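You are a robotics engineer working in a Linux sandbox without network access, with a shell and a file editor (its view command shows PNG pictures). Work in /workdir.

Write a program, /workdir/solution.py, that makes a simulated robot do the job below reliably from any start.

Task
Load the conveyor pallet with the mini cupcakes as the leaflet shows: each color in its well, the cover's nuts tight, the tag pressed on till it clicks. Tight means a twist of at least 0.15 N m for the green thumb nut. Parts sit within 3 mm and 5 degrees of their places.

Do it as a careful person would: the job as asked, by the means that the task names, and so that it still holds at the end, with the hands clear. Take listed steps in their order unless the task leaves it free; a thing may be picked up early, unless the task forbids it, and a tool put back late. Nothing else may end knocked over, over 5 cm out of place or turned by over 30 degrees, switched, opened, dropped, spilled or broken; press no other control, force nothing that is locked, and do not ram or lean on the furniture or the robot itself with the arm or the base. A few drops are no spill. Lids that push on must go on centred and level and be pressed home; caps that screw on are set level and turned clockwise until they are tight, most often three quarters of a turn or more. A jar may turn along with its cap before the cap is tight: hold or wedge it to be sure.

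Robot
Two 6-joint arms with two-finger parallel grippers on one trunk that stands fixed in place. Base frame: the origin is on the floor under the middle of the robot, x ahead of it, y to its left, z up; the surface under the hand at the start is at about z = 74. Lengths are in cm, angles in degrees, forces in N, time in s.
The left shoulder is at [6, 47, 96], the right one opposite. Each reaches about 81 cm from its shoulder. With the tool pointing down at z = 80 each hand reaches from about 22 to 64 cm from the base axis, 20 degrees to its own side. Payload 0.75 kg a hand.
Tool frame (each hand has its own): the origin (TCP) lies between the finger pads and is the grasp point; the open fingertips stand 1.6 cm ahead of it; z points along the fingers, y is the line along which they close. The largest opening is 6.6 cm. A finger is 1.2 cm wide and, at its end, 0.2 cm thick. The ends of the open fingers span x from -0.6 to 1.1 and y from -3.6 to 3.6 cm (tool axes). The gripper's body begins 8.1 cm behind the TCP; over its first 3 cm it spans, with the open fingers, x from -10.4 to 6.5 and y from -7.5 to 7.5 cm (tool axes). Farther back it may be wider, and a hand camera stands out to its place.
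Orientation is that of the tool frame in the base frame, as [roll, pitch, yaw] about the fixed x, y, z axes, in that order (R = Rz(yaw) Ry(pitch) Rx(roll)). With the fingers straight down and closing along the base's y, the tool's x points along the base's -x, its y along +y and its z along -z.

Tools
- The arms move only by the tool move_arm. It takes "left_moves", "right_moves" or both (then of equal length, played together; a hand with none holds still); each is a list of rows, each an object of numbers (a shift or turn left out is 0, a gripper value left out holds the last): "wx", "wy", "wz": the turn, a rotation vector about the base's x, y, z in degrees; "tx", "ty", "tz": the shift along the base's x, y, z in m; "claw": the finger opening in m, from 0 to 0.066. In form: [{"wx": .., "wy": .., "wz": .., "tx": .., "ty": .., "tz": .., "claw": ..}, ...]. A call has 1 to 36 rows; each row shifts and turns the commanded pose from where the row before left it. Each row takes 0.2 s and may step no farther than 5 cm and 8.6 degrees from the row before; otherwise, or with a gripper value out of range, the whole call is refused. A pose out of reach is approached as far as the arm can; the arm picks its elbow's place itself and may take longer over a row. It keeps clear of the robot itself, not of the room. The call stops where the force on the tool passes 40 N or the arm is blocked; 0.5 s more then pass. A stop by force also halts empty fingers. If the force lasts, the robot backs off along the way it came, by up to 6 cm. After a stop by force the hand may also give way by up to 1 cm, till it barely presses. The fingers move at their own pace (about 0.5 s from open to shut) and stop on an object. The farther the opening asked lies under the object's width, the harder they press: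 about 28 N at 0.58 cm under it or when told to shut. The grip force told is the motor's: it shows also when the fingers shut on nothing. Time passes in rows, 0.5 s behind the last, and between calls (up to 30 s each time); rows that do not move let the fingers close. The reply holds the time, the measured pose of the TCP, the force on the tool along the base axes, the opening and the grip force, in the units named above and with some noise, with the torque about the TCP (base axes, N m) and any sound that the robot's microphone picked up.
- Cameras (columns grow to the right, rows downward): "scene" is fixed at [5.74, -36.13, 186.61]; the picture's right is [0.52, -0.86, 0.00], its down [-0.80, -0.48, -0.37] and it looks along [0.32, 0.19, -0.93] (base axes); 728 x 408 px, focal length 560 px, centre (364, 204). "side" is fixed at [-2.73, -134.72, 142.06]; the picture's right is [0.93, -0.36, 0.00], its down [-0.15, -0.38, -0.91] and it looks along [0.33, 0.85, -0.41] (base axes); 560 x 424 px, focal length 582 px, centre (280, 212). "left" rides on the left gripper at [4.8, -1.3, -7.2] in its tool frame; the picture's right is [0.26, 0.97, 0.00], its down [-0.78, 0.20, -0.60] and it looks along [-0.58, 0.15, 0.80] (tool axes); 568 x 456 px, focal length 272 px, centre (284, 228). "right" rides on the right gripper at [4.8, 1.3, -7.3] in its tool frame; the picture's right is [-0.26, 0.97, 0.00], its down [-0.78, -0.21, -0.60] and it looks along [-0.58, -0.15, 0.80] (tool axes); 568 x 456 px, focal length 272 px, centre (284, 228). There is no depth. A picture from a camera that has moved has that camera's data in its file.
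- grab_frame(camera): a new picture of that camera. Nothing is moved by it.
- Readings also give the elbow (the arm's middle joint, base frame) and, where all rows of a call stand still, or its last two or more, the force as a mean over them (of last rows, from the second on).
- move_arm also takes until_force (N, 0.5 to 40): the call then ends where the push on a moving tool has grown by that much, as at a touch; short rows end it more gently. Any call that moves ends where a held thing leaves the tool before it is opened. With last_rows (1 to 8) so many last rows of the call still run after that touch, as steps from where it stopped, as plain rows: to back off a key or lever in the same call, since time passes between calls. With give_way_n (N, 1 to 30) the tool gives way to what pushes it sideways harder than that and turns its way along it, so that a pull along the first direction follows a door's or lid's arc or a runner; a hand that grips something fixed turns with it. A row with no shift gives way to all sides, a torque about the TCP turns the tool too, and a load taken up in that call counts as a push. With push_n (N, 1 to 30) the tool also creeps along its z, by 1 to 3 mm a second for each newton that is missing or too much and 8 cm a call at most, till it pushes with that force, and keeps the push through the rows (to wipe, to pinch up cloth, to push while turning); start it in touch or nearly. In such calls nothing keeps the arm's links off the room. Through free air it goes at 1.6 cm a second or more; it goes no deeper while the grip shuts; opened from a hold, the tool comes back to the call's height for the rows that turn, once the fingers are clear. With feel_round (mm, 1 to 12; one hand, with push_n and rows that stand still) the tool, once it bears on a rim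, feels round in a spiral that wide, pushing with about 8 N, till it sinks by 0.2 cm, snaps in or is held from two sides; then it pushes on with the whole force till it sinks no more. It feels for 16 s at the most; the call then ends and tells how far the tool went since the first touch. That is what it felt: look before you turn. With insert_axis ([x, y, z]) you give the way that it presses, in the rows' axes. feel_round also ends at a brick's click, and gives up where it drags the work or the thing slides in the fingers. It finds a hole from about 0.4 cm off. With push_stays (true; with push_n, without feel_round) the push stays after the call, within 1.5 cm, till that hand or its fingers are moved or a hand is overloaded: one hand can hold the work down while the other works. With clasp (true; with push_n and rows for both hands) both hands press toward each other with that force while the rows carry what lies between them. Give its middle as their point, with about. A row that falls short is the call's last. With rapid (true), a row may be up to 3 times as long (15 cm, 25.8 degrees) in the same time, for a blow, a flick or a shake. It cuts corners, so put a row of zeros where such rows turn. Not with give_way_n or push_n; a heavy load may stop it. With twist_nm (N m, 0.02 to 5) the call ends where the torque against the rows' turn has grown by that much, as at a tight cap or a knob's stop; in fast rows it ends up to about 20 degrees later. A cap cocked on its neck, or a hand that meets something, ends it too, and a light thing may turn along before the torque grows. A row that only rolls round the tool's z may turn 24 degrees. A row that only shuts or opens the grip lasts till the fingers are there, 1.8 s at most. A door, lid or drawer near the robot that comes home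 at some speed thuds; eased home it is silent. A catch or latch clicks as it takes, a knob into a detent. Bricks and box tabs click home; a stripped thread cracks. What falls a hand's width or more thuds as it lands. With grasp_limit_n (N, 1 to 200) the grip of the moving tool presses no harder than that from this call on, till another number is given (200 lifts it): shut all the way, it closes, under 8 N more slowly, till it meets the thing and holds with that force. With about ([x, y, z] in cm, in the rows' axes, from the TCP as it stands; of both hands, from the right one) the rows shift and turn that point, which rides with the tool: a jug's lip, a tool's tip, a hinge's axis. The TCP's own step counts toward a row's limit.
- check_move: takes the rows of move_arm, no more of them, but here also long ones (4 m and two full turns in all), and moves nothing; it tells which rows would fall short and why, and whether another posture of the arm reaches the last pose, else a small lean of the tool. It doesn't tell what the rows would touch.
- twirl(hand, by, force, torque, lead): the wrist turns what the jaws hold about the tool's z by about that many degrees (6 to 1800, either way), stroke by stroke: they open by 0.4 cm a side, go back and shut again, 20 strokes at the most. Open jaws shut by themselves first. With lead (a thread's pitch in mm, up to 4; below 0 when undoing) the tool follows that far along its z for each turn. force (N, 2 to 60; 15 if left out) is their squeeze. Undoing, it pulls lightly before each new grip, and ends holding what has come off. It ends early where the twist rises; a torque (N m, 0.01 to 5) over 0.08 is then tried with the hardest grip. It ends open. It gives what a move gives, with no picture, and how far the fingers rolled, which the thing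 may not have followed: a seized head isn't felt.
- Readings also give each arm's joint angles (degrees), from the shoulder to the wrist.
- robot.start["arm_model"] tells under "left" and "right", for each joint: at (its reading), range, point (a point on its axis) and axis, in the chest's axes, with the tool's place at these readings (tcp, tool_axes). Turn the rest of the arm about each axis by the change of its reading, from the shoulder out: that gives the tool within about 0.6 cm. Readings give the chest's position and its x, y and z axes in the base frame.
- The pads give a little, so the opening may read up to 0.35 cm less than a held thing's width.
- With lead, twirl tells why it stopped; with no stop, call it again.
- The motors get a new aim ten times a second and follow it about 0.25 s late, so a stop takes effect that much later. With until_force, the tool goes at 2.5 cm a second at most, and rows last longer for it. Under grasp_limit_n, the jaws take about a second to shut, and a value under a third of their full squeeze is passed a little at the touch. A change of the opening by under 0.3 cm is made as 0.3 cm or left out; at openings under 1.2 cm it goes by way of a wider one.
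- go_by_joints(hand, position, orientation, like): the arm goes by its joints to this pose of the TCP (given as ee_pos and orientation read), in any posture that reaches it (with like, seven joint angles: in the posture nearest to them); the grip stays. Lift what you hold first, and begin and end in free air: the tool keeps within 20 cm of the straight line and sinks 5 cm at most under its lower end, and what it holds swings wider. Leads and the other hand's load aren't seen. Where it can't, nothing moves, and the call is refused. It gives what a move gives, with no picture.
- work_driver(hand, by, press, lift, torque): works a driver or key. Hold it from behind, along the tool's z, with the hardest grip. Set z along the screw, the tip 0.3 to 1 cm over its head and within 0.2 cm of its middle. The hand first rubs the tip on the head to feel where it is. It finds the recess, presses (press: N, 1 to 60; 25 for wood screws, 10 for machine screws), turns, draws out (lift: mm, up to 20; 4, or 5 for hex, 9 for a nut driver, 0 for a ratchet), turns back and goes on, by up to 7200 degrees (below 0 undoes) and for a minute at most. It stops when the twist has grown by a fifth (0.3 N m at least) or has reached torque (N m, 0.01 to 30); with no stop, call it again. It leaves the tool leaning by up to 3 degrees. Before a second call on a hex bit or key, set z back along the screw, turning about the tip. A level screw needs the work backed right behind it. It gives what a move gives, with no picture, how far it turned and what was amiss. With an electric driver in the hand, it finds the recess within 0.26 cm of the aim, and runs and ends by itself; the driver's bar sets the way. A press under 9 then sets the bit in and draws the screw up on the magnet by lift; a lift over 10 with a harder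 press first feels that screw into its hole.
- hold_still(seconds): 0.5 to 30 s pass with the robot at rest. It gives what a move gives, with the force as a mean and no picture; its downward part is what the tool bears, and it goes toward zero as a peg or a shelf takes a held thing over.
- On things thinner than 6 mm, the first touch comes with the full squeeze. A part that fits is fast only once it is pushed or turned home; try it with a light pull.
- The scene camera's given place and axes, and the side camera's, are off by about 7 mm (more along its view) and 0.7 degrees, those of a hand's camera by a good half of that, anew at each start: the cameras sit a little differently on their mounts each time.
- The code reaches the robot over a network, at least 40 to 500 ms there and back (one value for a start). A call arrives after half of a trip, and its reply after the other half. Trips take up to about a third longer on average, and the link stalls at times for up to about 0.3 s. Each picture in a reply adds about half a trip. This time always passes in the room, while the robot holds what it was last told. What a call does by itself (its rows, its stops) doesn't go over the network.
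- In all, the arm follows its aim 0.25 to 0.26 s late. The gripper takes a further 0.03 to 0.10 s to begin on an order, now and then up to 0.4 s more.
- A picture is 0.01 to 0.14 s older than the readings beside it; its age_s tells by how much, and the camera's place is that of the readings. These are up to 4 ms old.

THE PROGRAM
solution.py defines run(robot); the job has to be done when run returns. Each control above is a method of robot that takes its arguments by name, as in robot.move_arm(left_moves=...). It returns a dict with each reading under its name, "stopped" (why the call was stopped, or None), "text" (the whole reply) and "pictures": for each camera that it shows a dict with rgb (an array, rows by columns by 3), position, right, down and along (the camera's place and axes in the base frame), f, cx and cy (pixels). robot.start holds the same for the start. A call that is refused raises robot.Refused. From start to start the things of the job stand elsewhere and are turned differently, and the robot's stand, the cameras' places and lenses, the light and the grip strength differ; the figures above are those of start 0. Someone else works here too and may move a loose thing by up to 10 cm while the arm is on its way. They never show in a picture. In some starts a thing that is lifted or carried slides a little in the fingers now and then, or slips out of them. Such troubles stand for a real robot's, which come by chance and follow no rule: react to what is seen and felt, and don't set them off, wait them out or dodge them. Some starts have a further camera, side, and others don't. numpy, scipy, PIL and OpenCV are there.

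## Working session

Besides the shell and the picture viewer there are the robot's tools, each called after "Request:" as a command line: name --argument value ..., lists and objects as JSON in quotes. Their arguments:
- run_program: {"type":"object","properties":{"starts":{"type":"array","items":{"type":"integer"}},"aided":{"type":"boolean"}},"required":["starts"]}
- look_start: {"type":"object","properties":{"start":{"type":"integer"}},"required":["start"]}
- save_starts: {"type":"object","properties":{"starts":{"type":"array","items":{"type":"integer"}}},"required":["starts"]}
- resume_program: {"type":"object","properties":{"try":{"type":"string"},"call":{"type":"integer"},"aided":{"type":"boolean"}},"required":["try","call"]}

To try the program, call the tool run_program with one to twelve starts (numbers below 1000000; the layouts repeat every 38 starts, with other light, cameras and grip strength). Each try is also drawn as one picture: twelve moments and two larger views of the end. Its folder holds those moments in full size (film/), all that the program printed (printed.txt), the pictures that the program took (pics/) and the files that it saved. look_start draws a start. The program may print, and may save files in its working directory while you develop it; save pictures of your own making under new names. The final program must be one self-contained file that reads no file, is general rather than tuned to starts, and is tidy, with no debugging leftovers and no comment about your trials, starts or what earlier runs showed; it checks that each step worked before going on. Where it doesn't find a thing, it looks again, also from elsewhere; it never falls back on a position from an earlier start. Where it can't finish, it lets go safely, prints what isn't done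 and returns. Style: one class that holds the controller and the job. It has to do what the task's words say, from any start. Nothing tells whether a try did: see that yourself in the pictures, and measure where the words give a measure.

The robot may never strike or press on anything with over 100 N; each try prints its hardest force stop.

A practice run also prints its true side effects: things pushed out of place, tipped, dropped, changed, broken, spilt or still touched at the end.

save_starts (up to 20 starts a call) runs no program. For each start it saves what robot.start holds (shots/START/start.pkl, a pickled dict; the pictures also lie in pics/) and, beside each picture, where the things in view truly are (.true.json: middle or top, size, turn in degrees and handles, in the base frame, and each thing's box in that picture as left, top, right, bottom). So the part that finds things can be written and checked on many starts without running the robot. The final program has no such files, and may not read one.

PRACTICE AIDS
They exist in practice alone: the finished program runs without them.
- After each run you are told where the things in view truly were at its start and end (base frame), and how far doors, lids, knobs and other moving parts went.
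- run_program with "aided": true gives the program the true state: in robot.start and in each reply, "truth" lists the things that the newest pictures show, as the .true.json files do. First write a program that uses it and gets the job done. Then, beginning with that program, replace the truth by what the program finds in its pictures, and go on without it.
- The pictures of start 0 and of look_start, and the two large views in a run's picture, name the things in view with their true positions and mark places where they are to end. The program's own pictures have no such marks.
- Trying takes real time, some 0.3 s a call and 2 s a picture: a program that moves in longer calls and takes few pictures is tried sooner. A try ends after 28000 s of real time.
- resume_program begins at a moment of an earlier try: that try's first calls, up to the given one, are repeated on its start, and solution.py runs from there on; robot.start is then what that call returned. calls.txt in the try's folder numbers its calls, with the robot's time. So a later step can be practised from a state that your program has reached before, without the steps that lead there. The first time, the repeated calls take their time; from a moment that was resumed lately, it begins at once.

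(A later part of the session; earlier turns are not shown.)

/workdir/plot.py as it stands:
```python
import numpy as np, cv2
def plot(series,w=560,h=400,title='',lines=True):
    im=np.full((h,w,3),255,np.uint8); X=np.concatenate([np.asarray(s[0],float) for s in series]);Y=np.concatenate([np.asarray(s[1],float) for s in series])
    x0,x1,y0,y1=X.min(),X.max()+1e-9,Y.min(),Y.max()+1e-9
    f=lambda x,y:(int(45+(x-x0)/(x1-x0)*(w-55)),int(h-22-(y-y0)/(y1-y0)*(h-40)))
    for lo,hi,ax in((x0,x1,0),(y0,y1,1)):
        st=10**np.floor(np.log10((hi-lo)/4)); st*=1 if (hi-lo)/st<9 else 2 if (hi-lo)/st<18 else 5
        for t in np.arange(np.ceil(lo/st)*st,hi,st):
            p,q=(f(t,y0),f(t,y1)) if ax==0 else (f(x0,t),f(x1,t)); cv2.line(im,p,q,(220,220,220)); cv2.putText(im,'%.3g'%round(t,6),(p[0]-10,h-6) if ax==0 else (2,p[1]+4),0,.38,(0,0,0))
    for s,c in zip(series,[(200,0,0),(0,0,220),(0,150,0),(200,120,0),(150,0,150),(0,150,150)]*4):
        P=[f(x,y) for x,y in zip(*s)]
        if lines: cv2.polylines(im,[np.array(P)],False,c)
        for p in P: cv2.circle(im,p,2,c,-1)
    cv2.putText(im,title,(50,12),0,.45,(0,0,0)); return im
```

View /workdir/v/a.png

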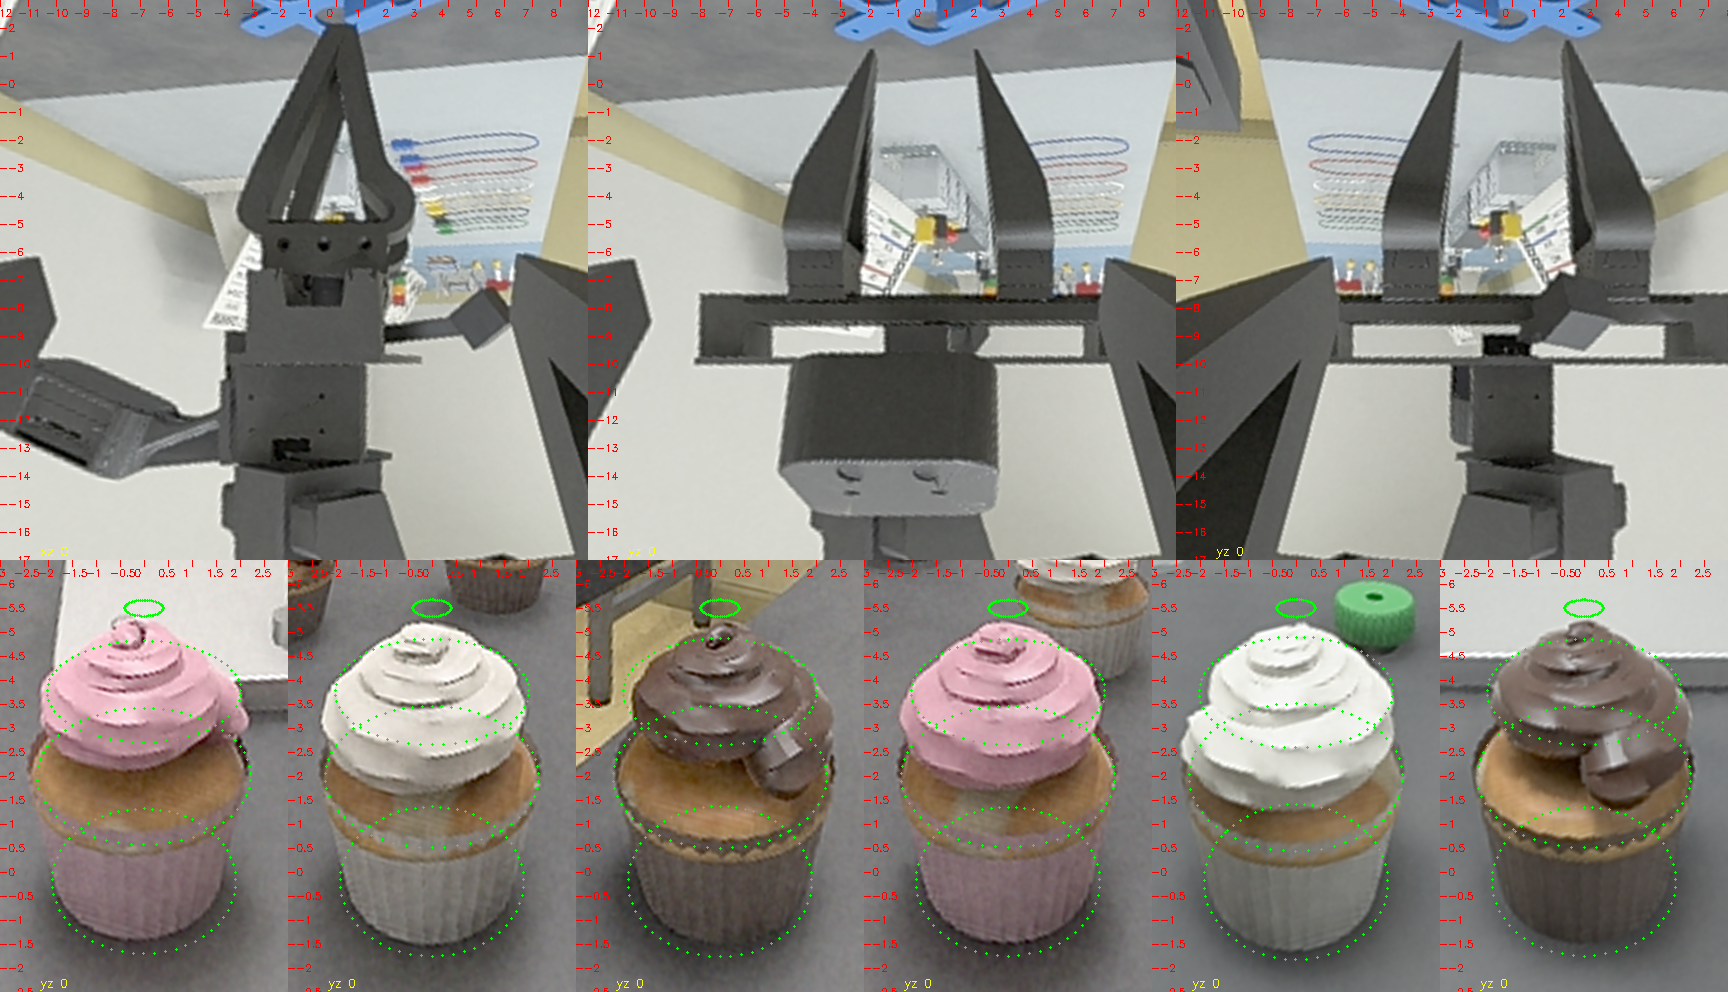

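```bash
cd /workdir; ls; cat mk.sh; wc -l src/*; cat src/10_head.py src/20_geom.py
```

```text
a1.py
a10.py
a2.py
a3.py
a4.py
a5.py
a6.py
a7.py
a8.py
a9.py
an.py
b1.py
b2.py
e1.py
e2.py
e3.py
exp_base.py
exp_head.py
fits.pkl
kin.py
lib0.py
mk.sh
mont.py
oviews.pkl
pics
plot.py
runs
shots
solution.py
src
start0
t1.py
tools.py
v
views.pkl
zoom.py
#!/bin/bash
# mk.sh experiment.py  -> solution.py
cat src/*.py exp_base.py $1 > solution.py
   27 src/10_head.py
  150 src/20_geom.py
   71 src/30_vision.py
   78 src/40_parts.py
   91 src/45_fit.py
  210 src/50_core.py
  627 total
"""Loads the conveyor pallet with mini cupcakes, as its leaflet shows.

Lengths are in cm and angles in radians unless a name says otherwise. A pose is a 4 x 4 matrix.
"""
from types import SimpleNamespace

import cv2
import numpy as np
from scipy.spatial.transform import Rotation

inv, norm, rad = np.linalg.inv, np.linalg.norm, np.radians

TABLE = 74.0
HANDS = ("left", "right")
SIDE = {"left": 1.0, "right": -1.0}
SHOULDER = {hand: np.array([6.0, 47.0 * SIDE[hand], 96.0]) for hand in HANDS}
UPPER_ARM, FOREARM, HAND_LENGTH = np.array([6.0, 0.0, 30.0]), 30.0, 20.0
REACH = 59.6                      # shoulder to wrist, with the elbow still a little bent
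OPEN = 6.6
DOWN = np.diag([-1.0, 1.0, -1.0])
UP = np.array([0.0, 0.0, 1.0])

DRIFT = np.array([0.06, 0.06, 0.08, 0.15, 0.15, 0.12])     # degrees that a joint's error wanders with the posture
SAG = rad([0.0, 0.145, 0.135, 1.0, 0.75, 0.0])             # per N m of the arm's own weight
FRICTION = rad([0.27, 0.25, 0.29, 0.06, 0.13, 0.21])
LOAD_FRICTION = rad([0.0, 0.05, 0.02, 0.0, 0.0, 0.0])


# ---------------------------------------------------------------- geometry

def rot(vector):
    return cv2.Rodrigues(np.asarray(vector, float))[0]


def rot_z(angle):
    return rot([0.0, 0.0, angle])


def rot_vector(matrix):
    return Rotation.from_matrix(matrix[:3, :3]).as_rotvec()


def frame(place=(0, 0, 0), turn=np.eye(3)):
    pose = np.eye(4)
    pose[:3, :3], pose[:3, 3] = turn, place
    return pose


def upright(place, yaw=0.0):
    return frame(place, rot_z(yaw))


def yaw_of(pose):
    return np.arctan2(pose[1, 0], pose[0, 0])


def wrap(angle, period=2 * np.pi):
    return (angle + period / 2) % period - period / 2


def apply(pose, points):
    return np.asarray(points, float) @ pose[:3, :3].T + pose[:3, 3]


def raised(pose, by):
    return frame(UP * by) @ pose


def nudge(step):
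    return frame(step[:3], rot(step[3:]))


def twists(pose):
    """Maps a small step in the pose's own axes to a twist about the base frame's origin."""
    turn = pose[:3, :3]
    return np.block([[turn, np.cross(pose[:3, 3], turn.T).T], [np.zeros((3, 3)), turn]])


def tool_pose(place, heading, lean=0.0):
    """Fingers down, the camera behind them as seen along the heading, the tips leaning ahead."""
    return frame(place, rot_z(heading) @ rot([0.0, -lean, 0.0]) @ DOWN)


def bearing(hand, place):
    offset = np.asarray(place)[:2] - SHOULDER[hand][:2]
    return np.arctan2(offset[1], offset[0])


# ---------------------------------------------------------------- kinematics

def forward(hand, joints):
    """The tool's pose, and each joint's axis and a point on it."""
    pose, axes, points = frame(SHOULDER[hand]), [], []
    links = (0 * UP, UPPER_ARM, 0 * UP, FOREARM * UP, 0 * UP, HAND_LENGTH * UP)
    for angle, axis, link in zip(joints, (2, 1, 1, 2, 1, 2), links):
        axes.append(pose[:3, axis])
        points.append(pose[:3, 3])
        pose = pose @ frame(turn=rot(angle * np.eye(3)[axis])) @ frame(link)
    return pose, np.array(axes), np.array(points)


def wrist_of(pose):
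    return pose[:3, 3] - HAND_LENGTH * pose[:3, 2]


def inverse(hand, pose):
    offset = wrist_of(pose) - SHOULDER[hand]
    upper, crook = norm(UPPER_ARM), np.arctan2(UPPER_ARM[0], UPPER_ARM[2])
    bend = np.arccos(np.clip((offset @ offset - upper ** 2 - FOREARM ** 2) / (2 * upper * FOREARM), -1, 1))
    swing = np.arctan2(offset[1], offset[0])
    lift = (np.arctan2(norm(offset[:2]), offset[2]) - crook
            - np.arctan2(FOREARM * np.sin(bend), upper + FOREARM * np.cos(bend)))
    rest = (rot_z(swing) @ rot([0.0, lift + bend + crook, 0.0])).T @ pose[:3, :3]
    return np.array([swing, lift, bend + crook, np.arctan2(rest[1, 2], rest[0, 2]),
                     np.arccos(np.clip(rest[2, 2], -1, 1)), np.arctan2(rest[2, 1], -rest[2, 0])])


def reachable(hand, pose, spare=0.0):
    if not 22 < norm(wrist_of(pose) - SHOULDER[hand]) < REACH - spare:
        return False
    joints = np.degrees(inverse(hand, pose))
    return joints[1] < 66 and abs(joints[3]) < 100 and 12 < joints[4] < 120 and abs(joints[5]) < 165


def jacobian(hand, joints):
    """The TCP's shift and turn for each joint."""
    pose, axes, points = forward(hand, joints)
    return np.vstack([np.cross(axes, pose[:3, 3] - points).T, axes.T])


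def pose_error(goal, pose):
    return np.r_[goal[:3, 3] - pose[:3, 3], rot_vector(goal[:3, :3] @ pose[:3, :3].T)]


def gravity_torques(hand, joints):
    """Rough torques of the arm's own weight on its joints, in N m."""
    pose, axes, points = forward(hand, joints)
    masses = (((points[1] + points[2]) / 2, 2), ((points[2] + points[4]) / 2, 4),
              (0.55 * points[4] + 0.45 * pose[:3, 3], 6))
    torques = np.zeros(6)
    for centre, count in masses:
        torques[:count] += (axes[:count] * np.cross(centre - points[:count], -0.09 * UP)).sum(1)
    return torques


def read_joints(hand, reply):
    """The joint angles, refined by the finer reading of the tool's pose."""
    mirror = -SIDE[hand]
    joints = rad(np.delete(reply[hand + "_joint angles"], 2)) * [mirror, 1, 1, mirror, 1, mirror]
    read = frame(reply[hand + "_ee_pos"],
                 Rotation.from_euler("xyz", reply[hand + "_orientation"], degrees=True).as_matrix())
    weight = 1 / np.r_[[0.01] * 3, [0.0006] * 3]
    rows = np.vstack([weight[:, None] * jacobian(hand, joints), np.eye(6) / 0.0006])
    wanted = np.r_[weight * pose_error(read, forward(hand, joints)[0]), np.zeros(6)]
    return joints + np.linalg.lstsq(rows, wanted, rcond=None)[0]


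def path_between(hand, start, goal, step):
    """Poses from start to goal, eased at both ends; the hand turns the way that its wrist can."""
    def angles(pose):
        heading, pitch, roll = Rotation.from_matrix(pose[:3, :3] @ DOWN).as_euler("ZYX")
        swing = bearing(hand, wrist_of(pose))
        return np.array([swing + wrap(heading - swing), pitch, roll])
    first, turn = angles(start), angles(goal) - angles(start)
    shift = goal[:3, 3] - start[:3, 3]
    count = int(np.ceil(1.25 * max(norm(shift) / step, norm(turn) / rad(2.0 * step + 0.5), 0.1)))
    pace = np.minimum(np.minimum(np.arange(count) + 1, count - np.arange(count)), max(1, count // 5))
    poses = []
    for part in np.cumsum(pace) / pace.sum():
        pose = frame(start[:3, 3] + part * shift,
                     Rotation.from_euler("ZYX", first + part * turn).as_matrix() @ DOWN)
        offset = wrist_of(pose) - SHOULDER[hand]
        widest = np.sqrt((REACH + 0.4) ** 2 - offset[2] ** 2)
        pose[:2, 3] -= offset[:2] * max(0.0, 1 - widest / norm(offset[:2]))
        poses.append(pose)
    return poses
```

```bash
cd /workdir; cat src/30_vision.py src/40_parts.py src/45_fit.py
```

```text
# ---------------------------------------------------------------- pictures

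def project(picture, points):
    """Pixels of points given in the camera's axes."""
    depth = np.maximum(points[..., 2:], 0.5)
    return picture["f"] * points[..., :2] / depth + [picture["cx"] - 0.5, picture["cy"] - 0.5]


def sample(image, pixels):
    pixels = np.asarray(pixels, np.float32)
    return cv2.remap(image, pixels[..., 0], pixels[..., 1], cv2.INTER_LINEAR, borderMode=cv2.BORDER_REPLICATE)


def tint(rgb, name):
    """One plane of a picture in which things of the named colour stand out, on a like scale for all."""
    red, green, blue = np.moveaxis(np.asarray(rgb, np.float32), -1, 0)
    level = red + green + blue + 45
    if name == "light":
        return np.sqrt(level / 810)
    if name == "cream":
        return np.sqrt(level / 810) + (2 * red - green - blue) / level
    return {"blue": 1.5 * (blue - red), "green": 2 * green - red - blue, "orange": 1.2 * (red - blue),
            "red": 2 * red - green - blue}[name] / level


def ring(x, y, radius, count=None):
    count = count or max(12, int(radius * 16))
    angles = 2 * np.pi * np.arange(count) / count
    return np.stack([x + radius * np.cos(angles), y + radius * np.sin(angles)], 1)


def rounded(corners, step=0.4):
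    """The outline of a polygon whose corners are given as x, y and radius, counter-clockwise."""
    corners = np.array(corners, float)
    points = []
    for before, (*corner, radius), after in zip(np.roll(corners, 1, 0), corners, np.roll(corners, -1, 0)):
        back, ahead = [(other[:2] - corner) / norm(other[:2] - corner) for other in (before, after)]
        for angle in np.linspace(0, np.pi / 2, 5 if radius else 1):
            points.append(corner + radius * (back * (1 - np.sin(angle)) + ahead * (1 - np.cos(angle))))
    return np.concatenate([np.linspace(a, b, int(np.ceil(norm(b - a) / step)), endpoint=False)
                           for a, b in zip(points, points[1:] + points[:1])])


def flat_edge(outline, z):
    """The middles and the lengthwise steps of a closed outline; the thing lies to the left of each step."""
    steps = np.roll(outline, -1, 0) - outline
    return np.c_[outline + steps / 2, np.full(len(steps), z)], np.c_[steps, np.zeros(len(steps))]


def plate_edge(outline, low, high, eye):
    """The silhouette of a plate: its lower edge where the side faces the eye, else its upper edge."""
    points, steps = flat_edge(outline, high)
    points[(np.cross(steps, UP) * (eye - points)).sum(1) > 0, 2] = low
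    return points, steps


def round_edge(profile, eye, x=0.0, y=0.0):
    """The silhouette of a convex body of revolution, given as pairs of radius and height."""
    points = np.concatenate([np.c_[ring(x, y, radius, 32), np.full(32, z)] for radius, z in profile])
    along = points.mean(0) - eye
    across = np.cross(along, [0.6, 0.8, 0.01])
    axes = np.array([v / norm(v) for v in (across, np.cross(along, across), along)])
    seen = (points - eye) @ axes.T
    order = cv2.convexHull((1000 * seen[:, :2] / seen[:, 2:]).astype(np.float32), clockwise=True, returnPoints=False)
    hull = points[order[:, 0]]
    hull = np.concatenate([np.linspace(a, b, int(np.ceil(norm(b - a) / 0.3)), endpoint=False)
                           for a, b in zip(hull, np.roll(hull, -1, 0))])
    steps = np.roll(hull, -1, 0) - hull
    return hull + steps / 2, steps


# ---------------------------------------------------------------- the parts
# A part's frame lies in the middle of its underside; the pallet's x follows its arrow. A solid is an upright
# prism with round corners: x, y, half length, half width, corner radius, bottom, top.

PALLET_TOP = 1.0
STUDS = ((13.7, 0.0), (-13.7, 0.0))
STUD_TOP = 3.8
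PIN = (13.8, -5.6)
ARROW = rounded([(-15.4, -5.77, 0), (-12.97, -5.77, 0), (-12.97, -6.68, 0), (-11.0, -5.2, 0),
                 (-12.97, -3.72, 0), (-12.97, -4.6, 0), (-15.4, -4.6, 0)])
PALLET_OUTLINE = rounded([(16, 7.8, 1.2), (-16, 7.8, 1.2), (-16, -7.8, 1.2), (16, -7.8, 1.2)])
HALF_PLATE = [(10.4, -7, 1), (10.4, -1.7, 0), (15.4, -1.7, 1), (15.4, 1.7, 1), (10.4, 1.7, 0), (10.4, 7, 1)]
PLATE_OUTLINE = rounded(HALF_PLATE + [(-x, -y, radius) for x, y, radius in HALF_PLATE])
EAR_HOLES = [ring(x, y, 0.35)[::-1] for x, y in STUDS]
WELLS = ((-6.8, 3.4, "pink"), (0.0, 3.4, "white"), (6.8, 3.4, "brown"),          # the leaflet's step 3
         (-6.8, -3.4, "white"), (0.0, -3.4, "brown"), (6.8, -3.4, "pink"))       # and its step 4
PROFILES = {                                                                    # radius and height
    "cupcake": ((1.7, 0), (2.26, 2.3), (1.9, 3.87), (1.2, 4.5), (0.45, 5.05)),
    "nut": ((1.15, 0), (1.37, 0.4), (1.37, 1.43), (1.12, 1.6)),
    "tag": ((1.2, 0), (1.2, 1.72), (1.12, 1.8)),
    "knob": ((1.6, 6.2), (1.6, 7.5), (1.5, 7.65)),
}
ROUGHNESS = {"cupcake": 0.1, "nut": 0.03}
SOLIDS = {
    "pallet": [(0, 0, 16, 7.8, 1.2, 0, 1.0)] + [(x, y, 0.3, 0.3, 0.3, 1, STUD_TOP) for x, y in STUDS]
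              + [(x, y, 0.8, 0.8, 0.8, 1, 1.9) for x, y in STUDS],
    "nest": [(0, 0, 10.4, 7, 1, 0, 0.45), (0, 0, 15.4, 1.7, 1, 0, 0.45), (0, 0, 2.5, 0.6, 0.1, 0, 3.6)],
    "cover": [(0, 0, 9.9, 6.5, 1, 0, 6.2), (0, 0, 10.4, 7, 1, 0, 0.3), (0, 0, 15.4, 1.7, 1, 0, 0.3),
              (0, 0, 1.6, 1.6, 1.6, 6, 7.8)],
    "cupcake": [(0, 0, 2.25, 2.25, 2.25, 0, 4.0), (0, 0, 1.4, 1.4, 1.4, 0, 5.3)],
    "nut": [(0, 0, 1.37, 1.37, 1.37, 0, 1.6)],
    "tag": [(0, 0, 1.2, 1.2, 1.2, 0, 1.8)],
}

# The corners of a finger's two convex pieces in the tool's axes, with y counted from its inner face.
FINGER = [np.array([(x, y, z) for x, thick, z in corners for y in (0, thick)]) for corners in (
    ((0.8, 0.15, 1.55), (-0.2, 0.15, 1.55), (2.0, 2.0, -3.0), (-2.8, 2.3, -4.3), (-2.8, 2.3, -5.2)),
    ((2.3, 2.2, -3.2), (2.9, 2.3, -3.9), (2.9, 2.3, -5.0), (2.5, 2.3, -6.5), (-2.5, 2.3, -6.5), (-2.8, 2.3, -4.3)))]


def distance_to(solids, points):
    """How far each point lies outside the solids; below zero inside."""
    nearest = np.full(points.shape[:-1], np.inf)
    for x, y, half_x, half_y, radius, low, high in solids:
        flat = np.abs(points[..., :2] - (x, y)) - (half_x - radius, half_y - radius)
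        side = norm(np.maximum(flat, 0), axis=-1) + np.minimum(flat.max(-1), 0) - radius
        over = np.abs(points[..., 2] - (low + high) / 2) - (high - low) / 2
        outside = np.hypot(np.maximum(side, 0), np.maximum(over, 0))
        nearest = np.minimum(nearest, outside + np.minimum(np.maximum(side, over), 0))
    return nearest


def edges_of(thing, eye):
    """A part's edges as seen from the eye: for each the tint that is high inside it, points and steps."""
    if thing.kind == "pallet":
        return [("light", *flat_edge(outline, PALLET_TOP)) for outline in (PALLET_OUTLINE, ARROW[::-1])]
    if thing.kind == "nest":
        wells = [ring(x, y, 2.17)[::-1] for x, y, _ in WELLS]
        return [("blue", *plate_edge(outline, 0, 0.45, eye)) for outline in [PLATE_OUTLINE] + wells]
    if thing.kind == "cover":
        return ([("light", *flat_edge(outline, 0.15)) for outline in [PLATE_OUTLINE] + EAR_HOLES]
                + [("light", *round_edge(PROFILES["knob"], eye))])
    points, steps = round_edge(PROFILES[thing.kind], eye)
    clear = points[:, 2] > (2.0 if thing.kind == "cupcake" else -1.0)
    name = {"green": "green", "orange": "orange", "white": "cream"}.get(thing.colour, "red")
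    return [(name, points[clear], steps[clear])]


def finger_mask(picture, mount, opening):
    """Where a hand's own fingers stand in its picture."""
    mask = np.zeros(picture["rgb"].shape[:2], np.uint8)
    for side in (-1, 1):
        for piece in FINGER:
            corners = apply(inv(mount), (piece + [0, opening / 2, 0]) * [1, side, 1])
            cv2.fillConvexPoly(mask, cv2.convexHull(project(picture, corners).round().astype(np.int32)), 1)
    return cv2.dilate(mask, np.ones((9, 9), np.uint8))


def fit_edges(picture, thing, pose, doubt, hidden):
    """Fits a part's edges to the picture, from its expected pose in the camera's axes and that pose's
    covariance. Gives the fitted pose, what the edges tell about it, and how much of them was found."""
    height, width = picture["rgb"].shape[:2]
    planes = {}

    def visible_edges(pose):
        parts = edges_of(thing, inv(pose)[:3, 3])
        names = np.concatenate([[name] * len(points) for name, points, _ in parts])
        points, steps = (np.concatenate([part[k] for part in parts]) for k in (1, 2))
        seen = apply(pose, points)
        pixels = project(picture, seen)
        keep = (seen[:, 2] > 2) & (np.abs(pixels - [width / 2, height / 2]) < [width / 2 - 4, height / 2 - 4]).all(1)
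        keep[keep] = ~hidden(points[keep], pixels[keep], pose)
        names, points, steps, seen, pixels = (a[keep] for a in (names, points, steps, seen, pixels))
        along = project(picture, apply(pose, points + steps / 2)) - project(picture, apply(pose, points - steps / 2))
        length = norm(along, axis=1) + 1e-9
        lens = np.concatenate([np.broadcast_to(np.eye(2), (len(seen), 2, 2)), -seen[:, :2, None] / seen[:, 2:, None]], 2)
        shift = picture["f"] / seen[:, 2:, None] * lens @ pose[:3, :3]
        for name in set(names) - set(planes):
            planes[name] = tint(picture["rgb"], name)
        return SimpleNamespace(names=names, pixels=pixels, length=length, along=along / length[:, None],
                               out=along[:, ::-1] * [-1, 1] / length[:, None],
                               slope=np.concatenate([shift, np.cross(points[:, None], shift)], 2))

    def read(images, edge, pixels):
        values = np.zeros(pixels.shape[:-1], np.float32)
        for name in set(edge.names):
            values[edge.names == name] = sample(images[name], pixels[edge.names == name])
        return values

    def spread_of(edge, doubt):
        return np.sqrt(np.einsum("nai,ij,naj->n", edge.slope, doubt, edge.slope).mean())

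    edge = visible_edges(pose)
    if len(edge.names) < 8:
        return None
    rough = ROUGHNESS.get(thing.kind, 0.0) * picture["f"] / pose[2, 3]
    expected, step, cloud = pose, np.zeros(6), doubt
    chance = np.random.default_rng(0)
    for _ in range(5):
        spread = spread_of(edge, cloud)
        if spread < 1.5:
            break
        blur = np.clip(spread / 5, 1.0, 4.0)
        soft = {name: cv2.GaussianBlur(plane, (0, 0), blur) for name, plane in planes.items()}
        tries = step + chance.multivariate_normal(np.zeros(6), 1.5 * cloud, 3000, check_valid="ignore")
        pixels = edge.pixels[:, None] + (edge.slope @ tries.T).transpose(0, 2, 1)
        reach = 1.3 * blur * edge.out[:, None]
        drop = np.clip(read(soft, edge, pixels - reach) - read(soft, edge, pixels + reach), -0.05, 0.15)
        score = np.sqrt(edge.length) @ drop
        best = tries[np.argsort(-score)[:12]]
        step, cloud = best[:3].mean(0), 0.5 * np.cov(best.T) + 0.06 * cloud
    pose = expected @ nudge(step)
    firmness = inv(doubt + 1e-10 * np.eye(6))
    for radius in (7, 5, 3, 3, 2.5):
        radius += round(2 * rough)
        edge = visible_edges(pose)
        if len(edge.names) < 8:
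            return None
        offsets = np.arange(-radius - 1, radius + 1.1, 0.5)
        across = edge.pixels[:, None] + offsets[:, None] * edge.out[:, None]
        profile = sum(read(planes, edge, across + k * edge.along[:, None]) for k in (-1, 0, 1)) / 3
        drop, offsets = profile[:, :-4] - profile[:, 4:], offsets[2:-2]
        peak = np.clip(np.argmax(drop * np.exp(-0.5 * (offsets / radius) ** 2), 1), 1, len(offsets) - 2)
        before, strength, after = (drop[np.arange(len(peak)), peak + k] for k in (-1, 0, 1))
        miss = offsets[peak] + 0.5 * np.clip(0.5 * (before - after) / np.minimum(before - 2 * strength + after, -1e-6), -1, 1)
        found = strength > 0.025
        share = np.minimum(edge.length, 8) / max(8, np.minimum(edge.length, 8).sum() / (10 if rough else 40))
        rows = np.c_[np.einsum("na,nai->ni", edge.out, edge.slope), np.ones(len(miss))]
        off = own_step(expected, pose)
        scale, step = max(0.5, rough, radius / 4 - 0.1), np.zeros(7)
        for _ in range(3):
            weight = found * share / (scale ** 2 + (miss - rows @ step) ** 2)
            info, pull = rows.T @ (weight[:, None] * rows), rows.T @ (weight * miss)
            info[6, 6] += 0.4 ** -2
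            step = np.linalg.solve(info + np.pad(firmness, (0, 1)), pull - np.r_[firmness @ off, 0])
        fitted, pose = pose, pose @ nudge(step[:6])
    good = found & (np.abs(miss - rows @ step) < 1.2 + 1.5 * rough)
    return SimpleNamespace(pose=fitted, info=info[:6, :6] - np.outer(info[6, :6], info[6, :6]) / info[6, 6],
                           pull=pull[:6] - info[6, :6] * pull[6] / info[6, 6], surprise=off @ firmness @ off,
                           length=edge.length @ good, part=edge.length @ good / edge.length.sum(),
                           edge=edge, miss=miss - rows @ step, good=good, bias=step[6])


def own_step(start, goal):
    """The small step, in the start's own axes, that leads to the goal."""
    between = inv(start) @ goal
    return np.r_[between[:3, 3], rot_vector(between)]
```

```bash
cd /workdir; cat src/50_core.py exp_base.py; cat tools.py
```

```text
# ---------------------------------------------------------------- the controller and the job

class PalletLoader:
    """Keeps one estimate of the arms' errors and of where all things are, and does the job with it."""

    def __init__(self, robot):
        self.robot, self.reply = robot, robot.start
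        self.state, self.doubt = np.zeros(0), np.zeros((0, 0))
        self.arms, self.cameras, self.things = {}, {}, []
        for hand in HANDS:
            joints = read_joints(hand, robot.start)
            tool = forward(hand, joints)[0]
            errors = self.add_state(rad(np.r_[DRIFT, [2.0] * 6, 0, 0.1, 0.15, 0.6, 0.6, 0, 0, 0, 0, 0.3, 0.3, 0]))
            self.arms[hand] = SimpleNamespace(joints=joints, command=tool, errors=errors, claw=OPEN, lag=np.zeros(6))
            self.cameras[hand] = self.add_thing("camera", inv(tool) @ self.camera_pose(robot.start["pictures"][hand]),
                                                np.r_[0.3, 0.3, 0.5, rad([0.5] * 3)], hand)
        for name in set(robot.start["pictures"]) - set(HANDS):
            self.cameras[name] = self.add_thing("camera", self.camera_pose(robot.start["pictures"][name]),
                                                np.r_[0.7, 0.7, 1.2, rad([0.7] * 3)])

    # ------------------------------------------------------------ the estimate

    @staticmethod
    def camera_pose(picture):
        axes = np.stack([picture["right"], picture["down"], picture["along"]], 1)
        return frame(picture["position"], Rotation.from_matrix(axes).as_matrix())

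    def add_state(self, spread):
        at = slice(len(self.state), len(self.state) + len(spread))
        self.state, self.doubt = np.pad(self.state, (0, len(spread))), np.pad(self.doubt, (0, len(spread)))
        self.doubt[at, at] = np.diag(np.square(spread))
        return at

    def add_thing(self, kind, base, spread, parent=None, colour=None):
        return SimpleNamespace(kind=kind, colour=colour, parent=parent, base=base, at=self.add_state(spread))

    def joint_errors(self, hand, joints):
        """How a joint's true angle hangs on the arm's errors: drift, offset, sag and play."""
        torques = gravity_torques(hand, joints)
        return np.hstack([np.eye(6), np.eye(6), np.diag(torques), np.diag(np.tanh(torques / 0.05))])

    def locate(self, what):
        """The pose of a hand's tool or of a thing, and its twist for each number of the state."""
        slope = np.zeros((6, len(self.state)))
        if what is None:
            return np.eye(4), slope
        if isinstance(what, str):
            arm = self.arms[what]
            errors = self.joint_errors(what, arm.joints)
            pose, axes, points = forward(what, arm.joints + errors @ self.state[arm.errors])
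            slope[:, arm.errors] = np.vstack([np.cross(points, axes).T, axes.T]) @ errors
            return pose, slope
        pose, slope = self.locate(what.parent)
        pose = pose @ what.base @ nudge(self.state[what.at])
        slope[:, what.at] = twists(pose)
        return pose, slope

    def pose(self, what):
        return self.locate(what)[0]

    def relation(self, thing, other):
        """The thing's pose in the other's axes, and its step in its own axes for each number of the state."""
        (pose, slope), (other_pose, other_slope) = self.locate(thing), self.locate(other)
        return inv(other_pose) @ pose, inv(twists(pose)) @ (slope - other_slope)

    def attach(self, thing, parent, spread, base=None):
        """From now on the thing rides with the parent: where it is, or anew at the given base."""
        pose, slope = self.relation(thing, parent)
        change = np.eye(len(self.state))
        change[thing.at] = slope if base is None else 0
        self.doubt = change @ self.doubt @ change.T
        thing.parent, thing.base = parent, pose if base is None else base
        self.state[thing.at] = 0
        self.loosen(thing, spread)

    def loosen(self, thing, spread):
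        self.doubt[thing.at, thing.at] += np.diag(np.square(spread))

    def take_readings(self, reply):
        self.reply = reply
        for hand, arm in self.arms.items():
            joints = read_joints(hand, reply)
            kept = np.exp(-norm(joints - arm.joints) / rad(40))
            arm.joints = joints
            drift = slice(arm.errors.start, arm.errors.start + 6)
            self.state[drift] *= kept
            self.doubt[drift] *= kept
            self.doubt[:, drift] *= kept
            self.doubt[drift, drift] += (1 - kept ** 2) * np.diag(rad(DRIFT) ** 2)
        return reply

    def opening(self, hand):
        return self.reply[hand + "_grip_width"]

    # ------------------------------------------------------------ looking

    def grab(self, camera):
        return self.robot.grab_frame(camera=camera)["pictures"][camera]

    def look(self, camera, things, picture=None):
        """Corrects the estimate by one picture. Gives the fit of each thing, None where it isn't seen."""
        picture = picture or self.grab(camera)
        return [self.observe(camera, picture, thing) for thing in things]

    def observe(self, camera, picture, thing):
        lens = self.cameras[camera]
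        mask = np.zeros(picture["rgb"].shape[:2], np.uint8)
        if camera in HANDS:
            mask = finger_mask(picture, self.relation(lens, camera)[0], self.opening(camera))
        eye_pose = self.pose(lens)
        others = [(SOLIDS[other.kind], inv(self.pose(other))) for other in self.things
                  if other is not thing and other.kind != "cover"]

        def hidden(points, pixels, pose):
            starts = apply(eye_pose @ pose, points)
            rays = eye_pose[:3, 3] - starts
            rays = starts[:, None] + rays[:, None] / norm(rays, axis=1)[:, None, None] * np.geomspace(0.5, 12, 24)[:, None]
            blocked = mask[tuple(pixels.round().astype(int).T[::-1])] > 0
            for solids, into in others:
                blocked |= (distance_to(solids, apply(into, rays)) < 0.1).any(1)
            return blocked

        pose, slope = self.relation(thing, lens)
        carry = inv(twists(pose))
        noise = carry @ np.diag(np.r_[[0.01] * 3, rad([0.03] * 3)] ** 2) @ carry.T
        fit = fit_edges(picture, thing, pose, slope @ self.doubt @ slope.T + noise, hidden)
        self.last_fit = fit
        if fit is None or fit.part < 0.55 or fit.surprise > 30:
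            return None
        before = self.state.copy()
        for _ in range(3):
            pose, slope = self.relation(thing, lens)
            spread = slope @ self.doubt @ slope.T + noise
            gain = self.doubt @ slope.T @ inv(np.eye(6) + fit.info @ spread)
            self.state = before + gain @ (fit.pull - fit.info @ (own_step(fit.pose, pose) + slope @ (before - self.state)))
        self.doubt -= gain @ fit.info @ slope @ self.doubt
        self.doubt = (self.doubt + self.doubt.T) / 2
        return fit

    # ------------------------------------------------------------ moving

    def joints_for(self, hand, pose):
        """The joint readings at which the tool truly has this pose."""
        joints = inverse(hand, pose)
        return joints - self.joint_errors(hand, joints) @ self.state[self.arms[hand].errors]

    def send(self, hand, commands, **options):
        """Plays commanded poses as rows."""
        arm = self.arms[hand]
        rows = []
        for command in commands:
            step = pose_error(command, arm.command)
            count = int(np.ceil(max(norm(step[:3]) / 4.9, norm(step[3:]) / rad(8.5), 0.5)))
            values = np.r_[step[:3] / 100, np.degrees(step[3:])] / count
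            rows += [dict(zip(("tx", "ty", "tz", "wx", "wy", "wz"), values.tolist()))] * count
            arm.command = command
        for first in range(0, len(rows), 36):
            reply = self.take_readings(self.robot.move_arm(**{hand + "_moves": rows[first:first + 36]}, **options))
            if reply["stopped"]:
                arm.command = forward(hand, arm.joints + self.lead(hand, arm.joints, 0.0))[0]
                break
        return reply

    def lead(self, hand, joints, way):
        """How far the command has to be ahead of each joint, for its sag and for its friction on the given way."""
        torques = gravity_torques(hand, joints)
        return self.arms[hand].lag - SAG * torques + way * (FRICTION + LOAD_FRICTION * np.abs(torques))

    def move(self, hand, *goals, step=3.0, free=True, **options):
        """Moves through the goals. Each joint's command leads it by its friction, and lets it rest at the end;
        in free air the lead is corrected by where the joint ends."""
        arm = self.arms[hand]
        poses = [self.pose(hand)]
        for goal in goals:
            poses += path_between(hand, poses[-1], goal, step)
        start, aim, way = arm.joints, arm.joints.copy(), np.zeros(6)
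        shift = arm.joints - self.joints_for(hand, poses[0])
        commands = []
        for pose in poses[1:]:
            joints = self.joints_for(hand, pose) + shift
            due = np.abs(joints - aim) > rad(0.03)
            way[due], aim[due] = np.sign(joints - aim)[due], joints[due]
            commands.append(aim + self.lead(hand, aim, way))
        commands += [commands[-1]] * 2 + [aim + self.lead(hand, aim, 0.0)]
        reply = self.send(hand, [forward(hand, joints)[0] for joints in commands], **options)
        self.lag_data = (hand, start, aim, way, commands[-2], arm.joints)
        if free and not reply["stopped"]:
            arm.lag = arm.lag + 0.35 * np.abs(way) * (aim - arm.joints)
        return reply

    def resume_control(self, hand):
        """In free air, gives the arm an outright command for where it is, so that later rows add to a known one."""
        arm = self.arms[hand]
        arm.command = forward(hand, arm.joints + self.lead(hand, arm.joints, 0.0))[0]
        self.take_readings(self.robot.go_by_joints(
            hand=hand, position=arm.command[:3, 3].tolist(), like=list(self.reply[hand + "_joint angles"]),
            orientation=Rotation.from_matrix(arm.command[:3, :3]).as_euler("xyz", degrees=True).tolist()))

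    def settle(self, hand, goal, within=0.05, tries=5):
        for _ in range(tries):
            error = pose_error(goal, self.pose(hand))
            if norm(error[:3]) < within and norm(error[3:]) < within / 15:
                break
            self.move(hand, goal, step=1.0)

    def grip(self, hand, width, **options):
        self.arms[hand].claw = width
        return self.take_readings(self.robot.move_arm(**{hand + "_moves": [{"claw": width / 100}]}, **options))


import pickle
np.set_printoptions(suppress=True,precision=2,linewidth=200)
KIND={'conveyor pallet':'pallet','nest plate':'nest','clear cover':'cover','green thumb nut':'nut','orange tag':'tag'}
class Lab(PalletLoader):
    def __init__(s,robot):
        s.log=[]; s.lags=[]; s.tag=''; s.out=open('log.txt','w'); s.truth=robot.start.get('truth')
        super().__init__(robot)
    def from_truth(s,spread=.1):
        for t in s.robot.start['truth']:
            k=KIND.get(t['name'],'cupcake' if 'mini' in t['name'] else None)
            if k: s.things.append(s.add_thing(k,upright([*t['centre'][:2],TABLE],rad(t['yaw'])),[spread,spread,.005,1e-4,1e-4,rad(1) if k in('pallet','nest','cover') else 1e-3],colour=t['name'].split()[0]))
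    def all(s,k): return [t for t in s.things if t.kind==k]
    def say(s,*a): print(*a,file=s.out,flush=True)
    def grab(s,c):
        r=s.robot.grab_frame(camera=c); p=r['pictures'][c]; s.truth=r.get('truth')
        s.log.append(dict(cam=c,tag=s.tag,pic=p,reply={k:v for k,v in s.reply.items() if k!='pictures'},truth=r.get('truth'),
            eye=s.pose(s.cameras[c]),tools={h:s.pose(h) for h in HANDS},things=[(t.kind,t.colour,s.pose(t)) for t in s.things]))
        return p
    def observe(s,c,p,t):
        f=super().observe(c,p,t); l=s.last_fit
        s.say('   see',c,t.kind,'ok ' if f else 'BAD',*(('part %.2f len %d surprise %.1f rms %.2f bias %.2f'%(l.part,l.length,l.surprise,np.std(l.miss[l.good]) if l.good.any() else 0,l.bias),) if l else ()))
        if s.log and s.log[-1]['pic'] is p:
            s.log[-1].setdefault('fits',[]).append((t.kind,f is not None,l and (l.edge.pixels,l.good,l.miss)))
            s.log[-1].update(eye=s.pose(s.cameras[c]),tools={h:s.pose(h) for h in HANDS},things=[(t.kind,t.colour,s.pose(t)) for t in s.things])
        return f
    def move(s,h,*g,**k):
        r=super().move(h,*g,**k); e=pose_error(g[-1],s.pose(h)); a=s.arms[h]; s.lags.append((k,s.lag_data))
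        s.say('t%.0f'%r['clock'],s.tag,'move',h,g[-1][:3,3],'err',e[:3],np.degrees(e[3:]),'c',np.degrees(a.lag),'F',r[h+'_ft_force'],r['stopped'] or '')
        return r
    def save(s): pickle.dump(s.lags,open('lags.pkl','wb')); pickle.dump((s.log,{k:v for k,v in s.robot.start.items()}),open('log.pkl','wb'))
    def view(s,h,target,dist,heading,lean,row=100):
        "tool pose from which the target stands at that distance in the upper middle of the picture"
        R=tool_pose([0,0,0],heading,lean); mount=s.relation(s.cameras[h],h)[0]
        ray=np.array([0,(row-228)/272,1]); ray/=norm(ray)
        return frame(np.asarray(target)-apply(R@mount,ray*dist),R[:3,:3])
    def start(s):
        s.park={h:tool_pose([24,45*SIDE[h],100],0) for h in HANDS}
        for h in HANDS: s.resume_control(h); s.move(h,raised(s.pose(h),2),s.park[h])
    def calibrate(s,h):
        pal=s.all('pallet')[0]; P=s.pose(pal); s.tag='cal'
        near=min([apply(P,[x,-2,1]) for x in (-11,11)],key=lambda e:norm(e-SHOULDER[h])); b=bearing(h,near)
        for d,hd,ln in [(34,b,20),(26,b,10),(22,b+1.2,0),(22,b-1.2,0),(26,b,35),(20,b,-5)]:
            G=s.view(h,near,d,hd,rad(ln))
            if reachable(h,G) and G[2,3]>84: s.move(h,G); s.look(h,[pal])
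    def home(s,h): s.move(h,raised(s.pose(h),max(0,92-s.pose(h)[2,3])),s.park[h])
import glob,pickle,sys
exec(''.join(open(f).read() for f in sorted(glob.glob('/workdir/src/*.py'))))
from an import grid
from scipy import ndimage as ndi
from plot import plot
np.set_printoptions(suppress=True,precision=2,linewidth=200)
def rlog(run): return pickle.load(open(glob.glob(f'/workdir/runs/{run}')[0]+'/log.pkl','rb'))
def views_of(log,kind,tag=None,k=0):
    out=[]
    for e in log:
        if e['cam'] in HANDS and (tag is None or e['tag']==tag):
            P=[p for kk,c,p in e['things'] if kk==kind][k]
            out.append((e['pic'],inv(e['eye'])@P,finger_mask(e['pic'],inv(e['tools'][e['cam']])@e['eye'],e['reply'][e['cam']+'_grip_width'])))
    return out
def ticks(im,x0,x1,y0,y1,res,txt=''):
    st=.5 if x1-x0<7 else 1
    for x in np.arange(np.ceil(x0/st)*st,x1,st): X=int((x-x0)*res); cv2.line(im,(X,0),(X,6),(255,0,0)); cv2.putText(im,'%g'%x,(X-10,16),0,.33,(255,0,0))
    for y in np.arange(np.ceil(y0/st)*st,y1,st): Y=int((y1-y)*res); cv2.line(im,(0,Y),(6,Y),(255,0,0)); cv2.putText(im,'%g'%y,(8,Y+3),0,.33,(255,0,0))
    cv2.putText(im,txt,(40,im.shape[0]-5),0,.4,(255,255,0)); return im
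def stack(views,z,x0,x1,y0,y1,res,maxd=35,grad=False,gain=1,plane='xy'):
    u,v=np.meshgrid(x0+(np.arange(int((x1-x0)*res))+.5)/res,y1-(np.arange(int((y1-y0)*res))+.5)/res)
    X=np.stack({'xy':[u,v,0*u+z],'xz':[u,0*u+z,v],'yz':[0*u+z,u,v]}[plane],-1); acc=0;W=1e-6
    for p,M,mask in views:
        C=apply(M,X); q=project(p,C); w=(sample(np.pad(1-mask[1:-1,1:-1],1).astype(np.float32),q)>.99)&(norm(C,axis=-1)<maxd)&(C[...,2]>1)
        im=cv2.remap(p['rgb'],*np.moveaxis(q.astype(np.float32),-1,0),cv2.INTER_CUBIC).astype(np.float32)
        if grad:
            g=np.sqrt(im.mean(2)+10); g=np.hypot(ndi.gaussian_filter(g,1.5,order=(0,1)),ndi.gaussian_filter(g,1.5,order=(1,0))); im=np.repeat((g*res/grad).clip(0,1)[...,None]*400,3,2)
        acc=acc+im*w[...,None];W=W+w[...,None]
    return ticks((gain*acc/W).clip(0,255).astype(np.uint8).copy(),x0,x1,y0,y1,res,'%s %g'%(plane,z))
def overlay(e,S=1,gamma=.7,label=''):
    im=cv2.resize((255*(e['pic']['rgb']/255.)**gamma).astype(np.uint8),None,fx=S,fy=S,interpolation=cv2.INTER_CUBIC)
    for kind,ok,f in e.get('fits',[]):
        if f:
            for u,g in zip(f[0],f[1]): cv2.circle(im,tuple(int(round(x*4)) for x in (u+.5)*S-.5),4,((0,255,0) if ok else (255,255,0)) if g else (255,0,0),-1,shift=2)
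    cv2.putText(im,label+' '+e['tag']+' '+e['cam'],(4,im.shape[0]-6),0,.45,(255,255,0))
    return im
```

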